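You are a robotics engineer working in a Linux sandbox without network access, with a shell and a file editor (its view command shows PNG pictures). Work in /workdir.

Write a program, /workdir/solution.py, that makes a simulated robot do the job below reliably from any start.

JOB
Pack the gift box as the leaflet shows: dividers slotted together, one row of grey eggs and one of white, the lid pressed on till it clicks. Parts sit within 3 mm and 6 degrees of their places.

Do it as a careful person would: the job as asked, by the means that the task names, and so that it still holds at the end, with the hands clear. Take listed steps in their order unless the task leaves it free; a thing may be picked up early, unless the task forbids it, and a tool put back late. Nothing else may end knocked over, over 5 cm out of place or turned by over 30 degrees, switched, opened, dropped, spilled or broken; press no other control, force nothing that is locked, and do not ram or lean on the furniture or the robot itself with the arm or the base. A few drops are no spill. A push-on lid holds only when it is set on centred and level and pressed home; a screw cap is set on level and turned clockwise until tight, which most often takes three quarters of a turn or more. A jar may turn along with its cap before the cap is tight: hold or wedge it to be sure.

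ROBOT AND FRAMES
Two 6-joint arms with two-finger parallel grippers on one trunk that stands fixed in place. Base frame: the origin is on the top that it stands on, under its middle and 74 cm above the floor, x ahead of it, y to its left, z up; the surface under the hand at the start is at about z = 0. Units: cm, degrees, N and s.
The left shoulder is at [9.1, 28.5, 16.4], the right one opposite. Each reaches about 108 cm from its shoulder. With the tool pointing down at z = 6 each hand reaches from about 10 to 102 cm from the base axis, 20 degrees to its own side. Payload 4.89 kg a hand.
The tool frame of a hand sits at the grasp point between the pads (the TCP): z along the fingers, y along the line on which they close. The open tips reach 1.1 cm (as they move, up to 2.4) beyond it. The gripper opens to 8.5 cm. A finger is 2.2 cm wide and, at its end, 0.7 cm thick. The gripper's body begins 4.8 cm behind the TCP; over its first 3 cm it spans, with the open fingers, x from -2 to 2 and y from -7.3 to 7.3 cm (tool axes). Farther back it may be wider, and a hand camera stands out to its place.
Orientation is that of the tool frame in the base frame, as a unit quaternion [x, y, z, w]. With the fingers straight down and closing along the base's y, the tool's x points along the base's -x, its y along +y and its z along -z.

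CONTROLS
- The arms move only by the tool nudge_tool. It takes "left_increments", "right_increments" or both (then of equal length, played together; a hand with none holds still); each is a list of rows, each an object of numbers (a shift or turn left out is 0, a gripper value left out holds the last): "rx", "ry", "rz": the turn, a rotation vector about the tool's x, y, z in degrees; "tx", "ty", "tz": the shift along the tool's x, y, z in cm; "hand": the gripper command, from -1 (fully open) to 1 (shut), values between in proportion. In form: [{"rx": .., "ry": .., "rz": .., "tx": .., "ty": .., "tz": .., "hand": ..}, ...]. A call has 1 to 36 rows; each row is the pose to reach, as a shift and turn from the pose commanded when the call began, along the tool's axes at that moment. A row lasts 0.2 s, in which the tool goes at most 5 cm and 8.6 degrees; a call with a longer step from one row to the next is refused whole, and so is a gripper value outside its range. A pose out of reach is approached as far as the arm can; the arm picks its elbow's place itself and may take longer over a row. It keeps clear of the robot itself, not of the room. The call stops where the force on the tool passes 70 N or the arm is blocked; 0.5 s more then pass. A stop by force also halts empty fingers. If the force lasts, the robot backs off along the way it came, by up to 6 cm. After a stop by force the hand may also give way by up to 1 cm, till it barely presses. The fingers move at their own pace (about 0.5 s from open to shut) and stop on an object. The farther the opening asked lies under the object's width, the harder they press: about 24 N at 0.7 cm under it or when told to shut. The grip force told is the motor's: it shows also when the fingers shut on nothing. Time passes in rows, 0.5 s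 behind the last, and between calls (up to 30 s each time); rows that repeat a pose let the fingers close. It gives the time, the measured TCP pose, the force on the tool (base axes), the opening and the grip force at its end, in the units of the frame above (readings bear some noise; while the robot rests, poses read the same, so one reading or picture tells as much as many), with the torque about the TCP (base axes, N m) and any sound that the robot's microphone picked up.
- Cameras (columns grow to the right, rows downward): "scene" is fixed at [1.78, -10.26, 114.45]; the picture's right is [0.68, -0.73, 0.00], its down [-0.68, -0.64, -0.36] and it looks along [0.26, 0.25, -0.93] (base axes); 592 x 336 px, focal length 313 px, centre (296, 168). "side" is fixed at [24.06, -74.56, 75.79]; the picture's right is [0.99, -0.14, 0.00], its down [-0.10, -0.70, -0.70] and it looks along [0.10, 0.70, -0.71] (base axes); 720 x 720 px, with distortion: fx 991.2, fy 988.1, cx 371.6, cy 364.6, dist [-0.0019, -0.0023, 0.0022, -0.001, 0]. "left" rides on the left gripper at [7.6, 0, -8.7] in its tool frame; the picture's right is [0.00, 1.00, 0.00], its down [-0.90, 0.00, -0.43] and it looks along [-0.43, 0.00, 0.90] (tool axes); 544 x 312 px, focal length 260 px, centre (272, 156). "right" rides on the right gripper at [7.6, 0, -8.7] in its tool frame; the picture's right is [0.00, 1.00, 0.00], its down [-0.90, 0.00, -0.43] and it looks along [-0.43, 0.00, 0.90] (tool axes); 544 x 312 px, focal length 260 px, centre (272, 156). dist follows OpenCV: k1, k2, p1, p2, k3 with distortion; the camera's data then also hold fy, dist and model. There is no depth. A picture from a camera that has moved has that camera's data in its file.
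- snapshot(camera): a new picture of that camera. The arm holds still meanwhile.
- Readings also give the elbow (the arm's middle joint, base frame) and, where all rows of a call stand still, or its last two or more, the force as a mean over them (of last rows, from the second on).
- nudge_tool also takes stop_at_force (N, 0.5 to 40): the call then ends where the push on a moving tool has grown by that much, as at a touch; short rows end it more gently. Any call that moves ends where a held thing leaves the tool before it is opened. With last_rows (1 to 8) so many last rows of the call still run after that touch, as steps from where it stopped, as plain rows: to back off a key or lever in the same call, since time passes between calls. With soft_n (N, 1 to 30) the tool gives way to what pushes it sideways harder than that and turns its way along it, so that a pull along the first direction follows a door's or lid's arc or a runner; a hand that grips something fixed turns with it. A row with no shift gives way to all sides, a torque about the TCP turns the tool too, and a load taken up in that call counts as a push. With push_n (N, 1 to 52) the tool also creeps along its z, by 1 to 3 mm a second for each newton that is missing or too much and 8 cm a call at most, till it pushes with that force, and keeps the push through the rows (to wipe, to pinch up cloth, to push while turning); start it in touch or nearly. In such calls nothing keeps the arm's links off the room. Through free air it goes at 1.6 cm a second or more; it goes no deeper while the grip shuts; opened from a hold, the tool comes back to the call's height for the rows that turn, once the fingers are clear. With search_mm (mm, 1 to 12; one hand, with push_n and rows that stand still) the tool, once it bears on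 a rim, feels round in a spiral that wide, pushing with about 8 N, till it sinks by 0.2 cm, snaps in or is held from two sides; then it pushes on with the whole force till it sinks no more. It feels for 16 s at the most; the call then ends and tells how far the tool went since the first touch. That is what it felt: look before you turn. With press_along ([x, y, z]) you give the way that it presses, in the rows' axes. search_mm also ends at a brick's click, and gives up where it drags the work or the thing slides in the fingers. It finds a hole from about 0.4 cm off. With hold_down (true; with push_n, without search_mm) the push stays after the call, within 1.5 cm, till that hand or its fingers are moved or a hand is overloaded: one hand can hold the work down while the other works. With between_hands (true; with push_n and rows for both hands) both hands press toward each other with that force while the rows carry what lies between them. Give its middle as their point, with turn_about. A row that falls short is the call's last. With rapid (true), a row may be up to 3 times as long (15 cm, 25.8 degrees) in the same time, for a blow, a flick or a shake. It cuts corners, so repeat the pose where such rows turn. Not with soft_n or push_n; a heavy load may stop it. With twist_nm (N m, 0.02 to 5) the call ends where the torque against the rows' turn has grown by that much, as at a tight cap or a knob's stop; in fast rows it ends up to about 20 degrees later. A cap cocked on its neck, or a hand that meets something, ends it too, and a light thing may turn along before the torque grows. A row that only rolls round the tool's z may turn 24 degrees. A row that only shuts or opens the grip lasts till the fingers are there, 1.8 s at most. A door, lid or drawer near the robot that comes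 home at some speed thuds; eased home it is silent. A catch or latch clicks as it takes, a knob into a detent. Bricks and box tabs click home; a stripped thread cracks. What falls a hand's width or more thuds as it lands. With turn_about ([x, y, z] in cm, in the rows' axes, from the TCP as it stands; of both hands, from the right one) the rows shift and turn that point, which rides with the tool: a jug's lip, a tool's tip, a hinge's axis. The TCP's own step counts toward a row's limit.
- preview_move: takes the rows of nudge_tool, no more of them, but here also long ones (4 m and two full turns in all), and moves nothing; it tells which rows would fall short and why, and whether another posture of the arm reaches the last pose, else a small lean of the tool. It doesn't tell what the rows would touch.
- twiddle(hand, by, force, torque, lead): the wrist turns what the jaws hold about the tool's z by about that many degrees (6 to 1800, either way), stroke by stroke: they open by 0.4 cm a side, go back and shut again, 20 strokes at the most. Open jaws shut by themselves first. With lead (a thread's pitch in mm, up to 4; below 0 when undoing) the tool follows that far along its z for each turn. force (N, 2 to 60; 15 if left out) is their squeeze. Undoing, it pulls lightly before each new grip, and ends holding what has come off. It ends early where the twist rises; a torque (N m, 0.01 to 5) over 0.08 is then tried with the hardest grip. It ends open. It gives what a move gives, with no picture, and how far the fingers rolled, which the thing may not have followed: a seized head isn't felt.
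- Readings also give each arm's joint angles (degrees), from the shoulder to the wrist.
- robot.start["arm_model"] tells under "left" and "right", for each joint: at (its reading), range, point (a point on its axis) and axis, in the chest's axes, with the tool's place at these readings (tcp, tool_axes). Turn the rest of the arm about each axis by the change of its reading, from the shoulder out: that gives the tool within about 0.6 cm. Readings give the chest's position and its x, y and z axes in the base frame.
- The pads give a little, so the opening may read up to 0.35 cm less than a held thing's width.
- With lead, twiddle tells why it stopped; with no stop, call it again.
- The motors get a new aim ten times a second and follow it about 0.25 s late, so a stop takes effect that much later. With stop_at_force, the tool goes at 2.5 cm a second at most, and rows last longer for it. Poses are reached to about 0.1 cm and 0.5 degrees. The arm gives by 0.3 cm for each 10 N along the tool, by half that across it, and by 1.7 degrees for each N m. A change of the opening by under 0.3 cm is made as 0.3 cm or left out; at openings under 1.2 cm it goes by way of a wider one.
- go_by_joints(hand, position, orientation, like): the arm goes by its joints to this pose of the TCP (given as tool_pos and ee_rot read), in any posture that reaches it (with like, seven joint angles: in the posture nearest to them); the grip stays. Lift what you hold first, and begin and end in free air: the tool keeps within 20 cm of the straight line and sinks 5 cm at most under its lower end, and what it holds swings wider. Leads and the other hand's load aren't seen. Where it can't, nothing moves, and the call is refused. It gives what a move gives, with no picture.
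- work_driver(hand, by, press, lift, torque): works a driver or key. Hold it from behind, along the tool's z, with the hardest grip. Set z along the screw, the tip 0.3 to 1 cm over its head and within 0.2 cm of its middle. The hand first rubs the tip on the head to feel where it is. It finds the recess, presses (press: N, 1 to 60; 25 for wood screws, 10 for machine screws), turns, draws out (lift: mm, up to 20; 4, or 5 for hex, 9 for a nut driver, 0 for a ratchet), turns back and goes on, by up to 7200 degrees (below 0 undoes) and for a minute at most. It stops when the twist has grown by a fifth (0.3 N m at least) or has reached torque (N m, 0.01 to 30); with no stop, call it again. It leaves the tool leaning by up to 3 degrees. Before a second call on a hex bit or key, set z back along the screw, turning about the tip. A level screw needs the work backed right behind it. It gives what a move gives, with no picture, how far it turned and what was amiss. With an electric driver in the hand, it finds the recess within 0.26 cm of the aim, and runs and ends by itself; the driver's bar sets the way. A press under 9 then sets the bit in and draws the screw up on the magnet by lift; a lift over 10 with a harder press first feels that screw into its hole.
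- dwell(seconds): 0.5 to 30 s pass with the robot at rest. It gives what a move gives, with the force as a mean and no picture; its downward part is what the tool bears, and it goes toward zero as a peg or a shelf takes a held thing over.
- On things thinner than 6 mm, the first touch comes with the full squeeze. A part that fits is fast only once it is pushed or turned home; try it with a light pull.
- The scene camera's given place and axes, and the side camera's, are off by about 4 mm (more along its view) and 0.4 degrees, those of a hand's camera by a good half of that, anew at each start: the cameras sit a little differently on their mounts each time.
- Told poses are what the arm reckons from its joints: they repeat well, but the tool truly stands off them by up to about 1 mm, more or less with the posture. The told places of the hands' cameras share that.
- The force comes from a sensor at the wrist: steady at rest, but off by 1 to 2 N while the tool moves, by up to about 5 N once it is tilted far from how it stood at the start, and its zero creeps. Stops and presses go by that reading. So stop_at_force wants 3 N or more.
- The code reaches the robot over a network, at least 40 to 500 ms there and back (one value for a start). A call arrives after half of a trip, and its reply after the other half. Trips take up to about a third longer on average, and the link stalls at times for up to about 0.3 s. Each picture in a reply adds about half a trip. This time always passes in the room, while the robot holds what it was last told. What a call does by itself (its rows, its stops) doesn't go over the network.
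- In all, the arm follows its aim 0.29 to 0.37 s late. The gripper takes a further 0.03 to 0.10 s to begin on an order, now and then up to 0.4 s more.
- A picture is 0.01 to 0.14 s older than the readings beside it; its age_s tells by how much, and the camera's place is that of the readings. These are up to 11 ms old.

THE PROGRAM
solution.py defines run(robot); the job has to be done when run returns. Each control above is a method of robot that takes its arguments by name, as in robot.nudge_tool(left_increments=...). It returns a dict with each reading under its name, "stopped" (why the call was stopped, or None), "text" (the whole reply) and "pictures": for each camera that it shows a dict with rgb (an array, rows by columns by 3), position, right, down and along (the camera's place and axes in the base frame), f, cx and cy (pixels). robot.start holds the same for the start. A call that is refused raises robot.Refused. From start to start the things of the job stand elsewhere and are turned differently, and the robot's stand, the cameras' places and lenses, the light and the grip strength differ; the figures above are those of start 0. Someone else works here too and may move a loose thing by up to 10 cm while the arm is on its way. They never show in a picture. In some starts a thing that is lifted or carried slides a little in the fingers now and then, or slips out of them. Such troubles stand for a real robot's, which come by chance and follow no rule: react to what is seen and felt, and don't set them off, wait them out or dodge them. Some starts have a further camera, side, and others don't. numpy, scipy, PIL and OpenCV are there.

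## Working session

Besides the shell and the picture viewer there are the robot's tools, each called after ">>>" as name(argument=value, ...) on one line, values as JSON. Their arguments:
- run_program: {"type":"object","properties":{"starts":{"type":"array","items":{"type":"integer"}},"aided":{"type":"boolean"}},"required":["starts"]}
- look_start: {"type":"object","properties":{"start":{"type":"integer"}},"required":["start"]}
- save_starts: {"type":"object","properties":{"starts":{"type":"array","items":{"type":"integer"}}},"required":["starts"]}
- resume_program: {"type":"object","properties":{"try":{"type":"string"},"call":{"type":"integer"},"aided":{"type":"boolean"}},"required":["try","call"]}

Start 0 reads:
time: 0.0
left_tool_pos: [62.91, 41.29, 32.6]
left_ee_rot: [0.0, 1.0, 0.0, 0.0]
left_force: [0.0, 0.0, 0.0]
left_torque: [0.0, 0.0, 0.0]
left_opening: 8.53
left_grasp_force: 0.0
left_joint angles: [-12.9, 8.3, 0.0, 84.1, 92.4, 90.0, -12.9]
left_elbow: [12.1, 42.71, 58.52]
right_tool_pos: [53.85, -15.8, 31.81]
right_ee_rot: [0.0, 1.0, 0.0, 0.0]
right_force: [0.0, 0.0, 0.0]
right_torque: [0.0, 0.0, 0.0]
right_opening: 8.53
right_grasp_force: 0.1
right_joint angles: [14.5, 5.1, 0.0, 88.8, 93.9, 90.0, 14.5]
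right_elbow: [9.51, -40.41, 58.72]
chest position: [0.01, 0.01, 16.38]
chest axes: [[1.0, 0.0, 0.0], [0.0, 1.0, 0.0], [0.0, 0.0, 1.0]]
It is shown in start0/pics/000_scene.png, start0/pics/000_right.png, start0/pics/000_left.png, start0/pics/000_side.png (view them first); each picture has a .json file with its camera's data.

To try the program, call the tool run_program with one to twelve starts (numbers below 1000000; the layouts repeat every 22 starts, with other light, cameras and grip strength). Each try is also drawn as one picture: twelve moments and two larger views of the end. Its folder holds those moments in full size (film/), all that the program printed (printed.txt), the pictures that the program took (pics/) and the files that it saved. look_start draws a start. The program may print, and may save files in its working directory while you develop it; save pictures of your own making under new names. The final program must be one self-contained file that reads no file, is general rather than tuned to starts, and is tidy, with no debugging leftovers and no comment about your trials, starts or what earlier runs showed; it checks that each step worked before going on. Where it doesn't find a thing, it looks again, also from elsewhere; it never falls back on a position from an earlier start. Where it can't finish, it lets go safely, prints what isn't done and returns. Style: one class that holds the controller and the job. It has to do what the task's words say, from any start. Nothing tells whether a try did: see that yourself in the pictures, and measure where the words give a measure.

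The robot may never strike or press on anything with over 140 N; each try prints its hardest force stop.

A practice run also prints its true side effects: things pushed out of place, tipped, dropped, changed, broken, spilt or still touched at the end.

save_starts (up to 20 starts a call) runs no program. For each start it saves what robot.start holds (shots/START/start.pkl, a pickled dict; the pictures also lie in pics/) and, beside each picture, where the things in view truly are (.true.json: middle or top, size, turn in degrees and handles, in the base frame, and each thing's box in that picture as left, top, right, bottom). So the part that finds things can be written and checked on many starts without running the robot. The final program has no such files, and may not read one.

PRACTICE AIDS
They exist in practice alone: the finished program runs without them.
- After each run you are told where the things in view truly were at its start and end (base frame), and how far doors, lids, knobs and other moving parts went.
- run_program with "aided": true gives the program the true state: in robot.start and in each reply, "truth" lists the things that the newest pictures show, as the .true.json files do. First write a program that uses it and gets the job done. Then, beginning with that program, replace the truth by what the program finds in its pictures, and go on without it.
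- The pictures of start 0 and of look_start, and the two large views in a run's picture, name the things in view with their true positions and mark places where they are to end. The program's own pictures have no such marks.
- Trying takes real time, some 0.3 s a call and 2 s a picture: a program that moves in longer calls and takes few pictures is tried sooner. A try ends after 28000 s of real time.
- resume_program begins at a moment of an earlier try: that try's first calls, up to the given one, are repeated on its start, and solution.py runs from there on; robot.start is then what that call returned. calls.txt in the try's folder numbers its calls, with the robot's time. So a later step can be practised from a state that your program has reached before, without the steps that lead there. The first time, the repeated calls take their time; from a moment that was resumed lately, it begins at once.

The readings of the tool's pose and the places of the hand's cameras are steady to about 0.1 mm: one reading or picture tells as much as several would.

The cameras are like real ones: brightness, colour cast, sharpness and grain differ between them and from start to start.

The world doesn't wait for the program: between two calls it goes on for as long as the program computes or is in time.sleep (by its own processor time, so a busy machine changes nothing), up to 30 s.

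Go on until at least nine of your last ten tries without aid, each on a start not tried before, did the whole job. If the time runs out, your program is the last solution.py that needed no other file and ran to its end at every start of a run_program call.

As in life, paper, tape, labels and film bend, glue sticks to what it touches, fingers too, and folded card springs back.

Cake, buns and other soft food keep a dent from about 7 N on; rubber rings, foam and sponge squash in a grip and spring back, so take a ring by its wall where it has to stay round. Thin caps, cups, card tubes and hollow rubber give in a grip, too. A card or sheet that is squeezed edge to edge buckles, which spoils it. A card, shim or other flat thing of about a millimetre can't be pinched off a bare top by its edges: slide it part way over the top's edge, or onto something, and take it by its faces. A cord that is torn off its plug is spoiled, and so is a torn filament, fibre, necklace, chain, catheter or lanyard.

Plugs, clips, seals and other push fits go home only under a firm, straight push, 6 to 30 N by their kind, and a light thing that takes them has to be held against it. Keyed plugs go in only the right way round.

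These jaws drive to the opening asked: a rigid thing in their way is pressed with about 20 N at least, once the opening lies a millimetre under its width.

```bash
cd /workdir; ls -laR . | head -60; for f in start0/pics/*.json; do echo $f; cat $f; echo; done
```

```text
.:
total 16
drwxr-xr-x  4 agent agent 4096 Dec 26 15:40 .
drwxr-xr-x 22 root  root  4096 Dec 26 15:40 ..
drwxr-xr-x  2 agent agent 4096 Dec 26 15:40 pics
drwxr-xr-x  3 agent agent 4096 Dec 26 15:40 start0

./pics:
total 8
drwxr-xr-x 2 agent agent 4096 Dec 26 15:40 .
drwxr-xr-x 4 agent agent 4096 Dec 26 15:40 ..

./start0:
total 12
drwxr-xr-x 3 agent agent 4096 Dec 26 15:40 .
drwxr-xr-x 4 agent agent 4096 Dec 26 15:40 ..
drwxr-xr-x 2 agent agent 4096 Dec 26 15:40 pics

./start0/pics:
total 1408
drwxr-xr-x 2 agent agent   4096 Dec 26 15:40 .
drwxr-xr-x 3 agent agent   4096 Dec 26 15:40 ..
-rw-r--r-- 1 agent agent    194 Jan  1  1970 000_left.json
-rw-r--r-- 1 agent agent 191692 Jan  1  1970 000_left.png
-rw-r--r-- 1 agent agent    192 Jan  1  1970 000_right.json
-rw-r--r-- 1 agent agent 198798 Jan  1  1970 000_right.png
-rw-r--r-- 1 agent agent    196 Jan  1  1970 000_scene.json
-rw-r--r-- 1 agent agent 298023 Jan  1  1970 000_scene.png
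-rw-r--r-- 1 agent agent    275 Jan  1  1970 000_side.json
-rw-r--r-- 1 agent agent 724312 Jan  1  1970 000_side.png
start0/pics/000_left.json
{"position": [55.25, 41.31, 41.29], "right": [0.0003, 1.0, -0.0003], "down": [0.9032, -0.0002, 0.4293], "along": [0.4293, -0.0005, -0.9032], "f": 260.3, "cx": 272.0, "cy": 156.0, "age_s": 0.027}
start0/pics/000_right.json
{"position": [46.36, -15.73, 40.49], "right": [0.001, 1.0, -0.0008], "down": [0.9033, -0.0005, 0.429], "along": [0.429, -0.0012, -0.9033], "f": 260.3, "cx": 272.0, "cy": 156.0, "age_s": 0.026}
start0/pics/000_scene.json
{"position": [1.78, -10.26, 114.45], "right": [0.6828, -0.7306, 0.0], "down": [-0.6814, -0.6367, -0.3609], "along": [0.2637, 0.2464, -0.9326], "f": 313.4, "cx": 296.0, "cy": 168.0, "age_s": 0.035}
start0/pics/000_side.json
{"position": [24.06, -74.56, 75.79], "right": [0.9897, -0.1429, 0.0], "down": [-0.1014, -0.7024, -0.7045], "along": [0.1007, 0.6973, -0.7097], "f": 991.2, "cx": 371.6, "cy": 364.6, "fy": 988.1, "dist": [-0.0019, -0.0023, 0.0022, -0.001, 0], "model": "radial", "age_s": 0.034}
```

View /workdir/start0/pics/000_scene.png

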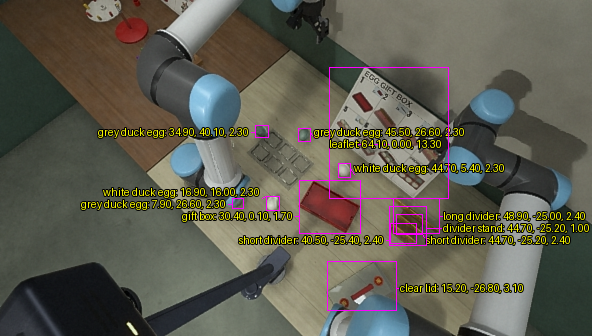

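View /workdir/start0/pics/000_side.png

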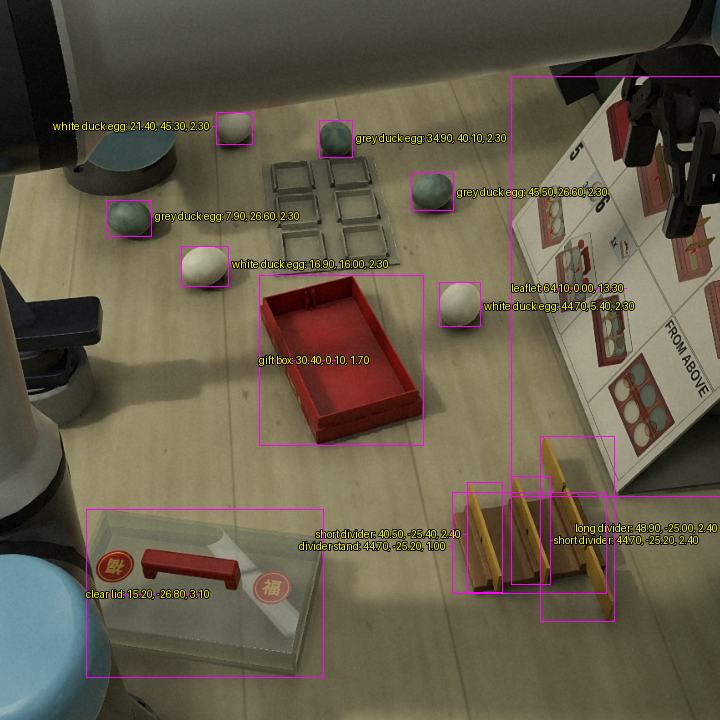

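View /workdir/start0/pics/000_right.png

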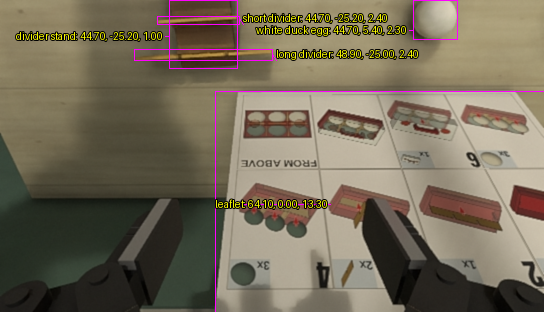

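View /workdir/start0/pics/000_left.png

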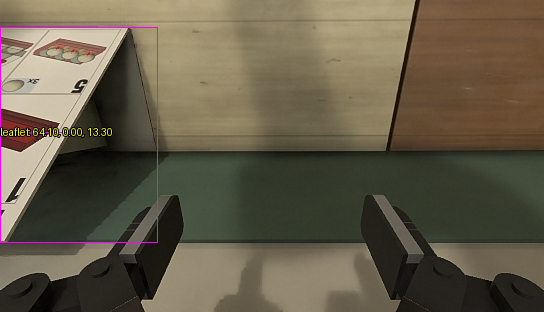

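>>> save_starts(starts=[0,1,2,3,4,5,6,7,8,9,10,11,12,13,14,15,16,17,18,19])

```text
shots/0: start.pkl, pics/000_scene.true.json, pics/000_right.true.json, pics/000_left.true.json, pics/000_side.true.json
shots/1: start.pkl, pics/000_scene.true.json, pics/000_right.true.json, pics/000_left.true.json, pics/000_side.true.json
shots/2: start.pkl, pics/000_scene.true.json, pics/000_right.true.json, pics/000_left.true.json, pics/000_side.true.json
shots/3: start.pkl, pics/000_scene.true.json, pics/000_right.true.json, pics/000_left.true.json, pics/000_side.true.json
shots/4: start.pkl, pics/000_scene.true.json, pics/000_right.true.json, pics/000_left.true.json, pics/000_side.true.json
shots/5: start.pkl, pics/000_scene.true.json, pics/000_right.true.json, pics/000_left.true.json, pics/000_side.true.json
shots/6: start.pkl, pics/000_scene.true.json, pics/000_right.true.json, pics/000_left.true.json, pics/000_side.true.json
shots/7: start.pkl, pics/000_scene.true.json, pics/000_right.true.json, pics/000_left.true.json, pics/000_side.true.json
shots/8: start.pkl, pics/000_scene.true.json, pics/000_right.true.json, pics/000_left.true.json, pics/000_side.true.json
shots/9: start.pkl, pics/000_scene.true.json, pics/000_right.true.json, pics/000_left.true.json, pics/000_side.true.json
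shots/10: start.pkl, pics/000_scene.true.json, pics/000_right.true.json, pics/000_left.true.json, pics/000_side.true.json
shots/11: start.pkl, pics/000_scene.true.json, pics/000_right.true.json, pics/000_left.true.json, pics/000_side.true.json
shots/12: start.pkl, pics/000_scene.true.json, pics/000_right.true.json, pics/000_left.true.json, pics/000_side.true.json
shots/13: start.pkl, pics/000_scene.true.json, pics/000_right.true.json, pics/000_left.true.json, pics/000_side.true.json
shots/14: start.pkl, pics/000_scene.true.json, pics/000_right.true.json, pics/000_left.true.json, pics/000_side.true.json
shots/15: start.pkl, pics/000_scene.true.json, pics/000_right.true.json, pics/000_left.true.json, pics/000_side.true.json
shots/16: start.pkl, pics/000_scene.true.json, pics/000_right.true.json, pics/000_left.true.json, pics/000_side.true.json
shots/17: start.pkl, pics/000_scene.true.json, pics/000_right.true.json, pics/000_left.true.json, pics/000_side.true.json
shots/18: start.pkl, pics/000_scene.true.json, pics/000_right.true.json, pics/000_left.true.json, pics/000_side.true.json
shots/19: start.pkl, pics/000_scene.true.json, pics/000_right.true.json, pics/000_left.true.json, pics/000_side.true.json
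```

```bash
cd /workdir; nproc; free -g; python3 -c "import cv2,scipy,numpy,PIL;print(cv2.__version__,scipy.__version__,numpy.__version__,PIL.__version__)"; python3 --version; pip list 2>/dev/null
```

```text
2
               total        used        free      shared  buff/cache   available
Mem:               3           0           3           0           0           3
Swap:              0           0           0
4.12.0 1.16.1 2.3.5 12.3.0
Python 3.13.15
```

>>> save_starts(starts=[20,21,22,23,24,25,26,27,28,29,30,31,32,33,34,35,36,37,38,39])

```text
shots/20: start.pkl, pics/000_scene.true.json, pics/000_right.true.json, pics/000_left.true.json, pics/000_side.true.json
shots/21: start.pkl, pics/000_scene.true.json, pics/000_right.true.json, pics/000_left.true.json, pics/000_side.true.json
shots/22: start.pkl, pics/000_scene.true.json, pics/000_right.true.json, pics/000_left.true.json, pics/000_side.true.json
shots/23: start.pkl, pics/000_scene.true.json, pics/000_right.true.json, pics/000_left.true.json, pics/000_side.true.json
shots/24: start.pkl, pics/000_scene.true.json, pics/000_right.true.json, pics/000_left.true.json, pics/000_side.true.json
shots/25: start.pkl, pics/000_scene.true.json, pics/000_right.true.json, pics/000_left.true.json, pics/000_side.true.json
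shots/26: start.pkl, pics/000_scene.true.json, pics/000_right.true.json, pics/000_left.true.json, pics/000_side.true.json
shots/27: start.pkl, pics/000_scene.true.json, pics/000_right.true.json, pics/000_left.true.json, pics/000_side.true.json
shots/28: start.pkl, pics/000_scene.true.json, pics/000_right.true.json, pics/000_left.true.json, pics/000_side.true.json
shots/29: start.pkl, pics/000_scene.true.json, pics/000_right.true.json, pics/000_left.true.json, pics/000_side.true.json
shots/30: start.pkl, pics/000_scene.true.json, pics/000_right.true.json, pics/000_left.true.json, pics/000_side.true.json
shots/31: start.pkl, pics/000_scene.true.json, pics/000_right.true.json, pics/000_left.true.json, pics/000_side.true.json
shots/32: start.pkl, pics/000_scene.true.json, pics/000_right.true.json, pics/000_left.true.json, pics/000_side.true.json
shots/33: start.pkl, pics/000_scene.true.json, pics/000_right.true.json, pics/000_left.true.json, pics/000_side.true.json
shots/34: start.pkl, pics/000_scene.true.json, pics/000_right.true.json, pics/000_left.true.json, pics/000_side.true.json
shots/35: start.pkl, pics/000_scene.true.json, pics/000_right.true.json, pics/000_left.true.json, pics/000_side.true.json
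shots/36: start.pkl, pics/000_scene.true.json, pics/000_right.true.json, pics/000_left.true.json, pics/000_side.true.json
shots/37: start.pkl, pics/000_scene.true.json, pics/000_right.true.json, pics/000_left.true.json, pics/000_side.true.json
shots/38: start.pkl, pics/000_scene.true.json, pics/000_right.true.json, pics/000_left.true.json, pics/000_side.true.json
shots/39: start.pkl, pics/000_scene.true.json, pics/000_right.true.json, pics/000_left.true.json, pics/000_side.true.json
```

```bash
cd /workdir; ls shots/0 shots/0/pics; cat shots/0/pics/000_side.true.json; echo; python3 -c "
import pickle
d=pickle.load(open('shots/0/start.pkl','rb'))
for k,v in d.items():
    if k=='pictures':
        for c,p in v.items(): print(c,{a:(b.shape if a=='rgb' else b) for a,b in p.items()})
    else: print(k,repr(v))
"
```

```text
shots/0:
pics
start.pkl

shots/0/pics:
000_left.json
000_left.png
000_left.true.json
000_right.json
000_right.png
000_right.true.json
000_scene.json
000_scene.png
000_scene.true.json
000_side.json
000_side.png
000_side.true.json
{"time_s": 0.0, "things": [{"name": "gift box", "centre": [30.4, 0.1, 1.7], "size": [19.8, 11.3, 3.4], "yaw": 103.0, "tilt": 0, "foot_top_z": [0.0, 3.4], "box": [259, 275, 423, 445]}, {"name": "long divider", "centre": [48.9, -25.0, 2.4], "size": [18.5, 0.3, 2.8], "yaw": -87.0, "tilt": 0, "foot_top_z": [1.0, 3.8], "box": [540, 436, 614, 621]}, {"name": "short divider", "centre": [40.5, -25.4, 2.4], "size": [10.0, 0.3, 2.8], "yaw": -87.0, "tilt": 0, "foot_top_z": [1.0, 3.8], "box": [467, 482, 502, 592]}, {"name": "short divider", "centre": [44.7, -25.2, 2.4], "size": [10.0, 0.3, 2.8], "yaw": -87.0, "tilt": 0, "foot_top_z": [1.0, 3.8], "box": [511, 476, 550, 584]}, {"name": "grey duck egg", "centre": [34.9, 40.1, 2.3], "size": [5.5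, 4.5, 4.5], "yaw": -92.0, "tilt": 0, "foot_top_z": [0.0, 4.5], "box": [319, 120, 352, 157]}, {"name": "grey duck egg", "centre": [45.5, 26.6, 2.3], "size": [5.5, 4.5, 4.5], "yaw": 21.0, "tilt": 0, "foot_top_z": [0.0, 4.5], "box": [411, 173, 453, 210]}, {"name": "grey duck egg", "centre": [7.9, 26.6, 2.3], "size": [5.5, 4.5, 4.5], "yaw": 161.0, "tilt": 0, "foot_top_z": [0.0, 4.5], "box": [106, 200, 151, 236]}, {"name": "white duck egg", "centre": [21.4, 45.3, 2.3], "size": [5.5, 4.5, 4.5], "yaw": -128.0, "tilt": 0, "foot_top_z": [0.0, 4.5], "box": [216, 112, 252, 144]}, {"name": "white duck egg", "centre": [16.9, 16.0, 2.3], "size": [5.5, 4.5, 4.5], "yaw": 25.0, "tilt": 0, "foot_top_z": [0.0, 4.5], "box": [181, 246, 228, 286]}, {"name": "white duck egg", "centre": [44.7, 5.4, 2.3], "size": [5.5, 4.5, 4.5], "yaw": 56.0, "tilt": 0, "foot_top_z": [0.0, 4.5], "box": [439, 282, 480, 326]}, {"name": "clear lid", "centre": [15.2, -26.8, 3.1], "size": [19.8, 11.3, 6.2], "yaw": 163.0, "tilt": 0, "foot_top_z": [0.0, 6.2], "box": [86, 509, 323, 677]}, {"name": "leaflet", "centre": [64.1, 0.0, 13.3], "size": [42.0, 19.3, 26.5], "yaw": -90.0, "tilt": 0, "foot_top_z": [0.0, 26.5], "box": [511, 76, 746, 496]}, {"name": "divider stand", "centre": [44.7, -25.2, 1.0], "size": [8.0, 12.0, 1.9], "yaw": -87.0, "tilt": 0, "foot_top_z": [0.0, 1.9], "box": [452, 492, 606, 593]}]}
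stopped None
text 'time: 0.0\nleft_tool_pos: [62.91, 41.29, 32.6]\nleft_ee_rot: [0.0, 1.0, 0.0, 0.0]\nleft_force: [0.0, 0.0, 0.0]\nleft_torque: [0.0, 0.0, 0.0]\nleft_opening: 8.53\nleft_grasp_force: 0.0\nleft_joint angles: [-12.9, 8.3, 0.0, 84.1, 92.4, 90.0, -12.9]\nleft_elbow: [12.1, 42.71, 58.52]\nright_tool_pos: [53.85, -15.8, 31.81]\nright_ee_rot: [0.0, 1.0, 0.0, 0.0]\nright_force: [0.0, 0.0, 0.0]\nright_torque: [0.0, 0.0, 0.0]\nright_opening: 8.53\nright_grasp_force: 0.1\nright_joint angles: [14.5, 5.1, 0.0, 88.8, 93.9, 90.0, 14.5]\nright_elbow: [9.51, -40.41, 58.72]\nchest position: [0.01, 0.01, 16.38]\nchest axes: [[1.0, 0.0, 0.0], [0.0, 1.0, 0.0], [0.0, 0.0, 1.0]]'
time 0.0
left_tool_pos [62.91, 41.29, 32.6]
left_ee_rot [0.0, 1.0, 0.0, 0.0]
left_force [0.0, 0.0, 0.0]
left_torque [0.0, 0.0, 0.0]
left_opening 8.53
left_grasp_force 0.0
left_joint angles [-12.9, 8.3, 0.0, 84.1, 92.4, 90.0, -12.9]
left_elbow [12.1, 42.71, 58.52]
right_tool_pos [53.85, -15.8, 31.81]
right_ee_rot [0.0, 1.0, 0.0, 0.0]
right_force [0.0, 0.0, 0.0]
right_torque [0.0, 0.0, 0.0]
right_opening 8.53
right_grasp_force 0.1
right_joint angles [14.5, 5.1, 0.0, 88.8, 93.9, 90.0, 14.5]
right_elbow [9.51, -40.41, 58.72]
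chest position [0.01, 0.01, 16.38]
chest axes [[1.0, 0.0, 0.0], [0.0, 1.0, 0.0], [0.0, 0.0, 1.0]]
scene {'position': array([  1.78, -10.26, 114.45]), 'right': array([ 0.6828, -0.7306,  0.    ]), 'down': array([-0.6814, -0.6367, -0.3609]), 'along': array([ 0.2637,  0.2464, -0.9326]), 'f': 313.4, 'cx': 296.0, 'cy': 168.0, 'age_s': 0.035, 'rgb': (336, 592, 3)}
right {'position': array([ 46.36, -15.73,  40.49]), 'right': array([ 1.e-03,  1.e+00, -8.e-04]), 'down': array([ 9.033e-01, -5.000e-04,  4.290e-01]), 'along': array([ 0.429 , -0.0012, -0.9033]), 'f': 260.3, 'cx': 272.0, 'cy': 156.0, 'age_s': 0.026, 'rgb': (312, 544, 3)}
left {'position': array([55.25, 41.31, 41.29]), 'right': array([ 3.e-04,  1.e+00, -3.e-04]), 'down': array([ 9.032e-01, -2.000e-04,  4.293e-01]), 'along': array([ 4.293e-01, -5.000e-04, -9.032e-01]), 'f': 260.3, 'cx': 272.0, 'cy': 156.0, 'age_s': 0.027, 'rgb': (312, 544, 3)}
side {'position': array([ 24.06, -74.56,  75.79]), 'right': array([ 0.9897, -0.1429,  0.    ]), 'down': array([-0.1014, -0.7024, -0.7045]), 'along': array([ 0.1007,  0.6973, -0.7097]), 'f': 991.2, 'cx': 371.6, 'cy': 364.6, 'fy': 988.1, 'dist': array([-0.0019, -0.0023,  0.0022, -0.001 ,  0.    ]), 'model': 'radial', 'age_s': 0.034, 'rgb': (720, 720, 3)}
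arm_model {'left': {'at': [-12.92, 8.32, 0.0, 84.08, 92.41, 89.99, -12.9], 'range': [[-170.0, 170.0], [-95.0, 112.0], [0.0, 0.0], [2.0, 164.0], [-66.0, 273.0], [-170.0, 170.0], [-175.0, 175.0]], 'point': [[6.0, 42.0, 0.0], [9.09, 28.55, 0.0], [9.09, 28.55, 0.0], [12.15, 42.69, 42.06], [50.32, 51.45, 40.41], [53.16, 39.07, 40.41], [62.91, 41.31, 30.42]], 'axis': [[0.0, 0.0, -1.0], [-0.2236, 0.9747, 0.0], [0.0, 0.0, 0.0], [-0.2236, 0.9747, 0.0], [0.2236, -0.9747, 0.0], [0.9747, 0.2236, 0.0002], [-0.0002, 0.0001, 1.0]], 'slides': [False, False, False, False, False, False, False], 'tcp': [62.91, 41.3, 16.21], 'tool_axes': [[-1.0, -0.0004, -0.0002], [-0.0004, 1.0, -0.0001], [0.0002, -0.0001, -1.0]]}, 'right': {'at': [14.49, 5.12, 0.0, 88.84, 93.94, 90.02, 14.5], 'range': [[-170.0, 170.0], [-95.0, 112.0], [0.0, 0.0], [2.0, 164.0], [-66.0, 273.0], [-170.0, 170.0], [-175.0, 175.0]], 'point': [[6.0, -42.0, 0.0], [2.55, -28.64, 0.0], [2.55, -28.64, 0.0], [9.5, -40.37, 42.33], [47.36, -30.59, 39.63], [44.18, -18.3, 39.63], [53.86, -15.8, 29.62]], 'axis': [[0.0, 0.0, 1.0], [-0.2501, 0.9682, 0.0], [0.0, 0.0, 0.0], [-0.2501, 0.9682, 0.0], [0.2501, -0.9682, 0.0], [-0.9682, -0.2501, 0.0004], [-0.0003, -0.0004, -1.0]], 'slides': [False, False, False, False, False, False, False], 'tcp': [53.86, -15.8, 15.42], 'tool_axes': [[-1.0, 0.0002, 0.0003], [0.0002, 1.0, -0.0004], [-0.0003, -0.0004, -1.0]]}}
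```

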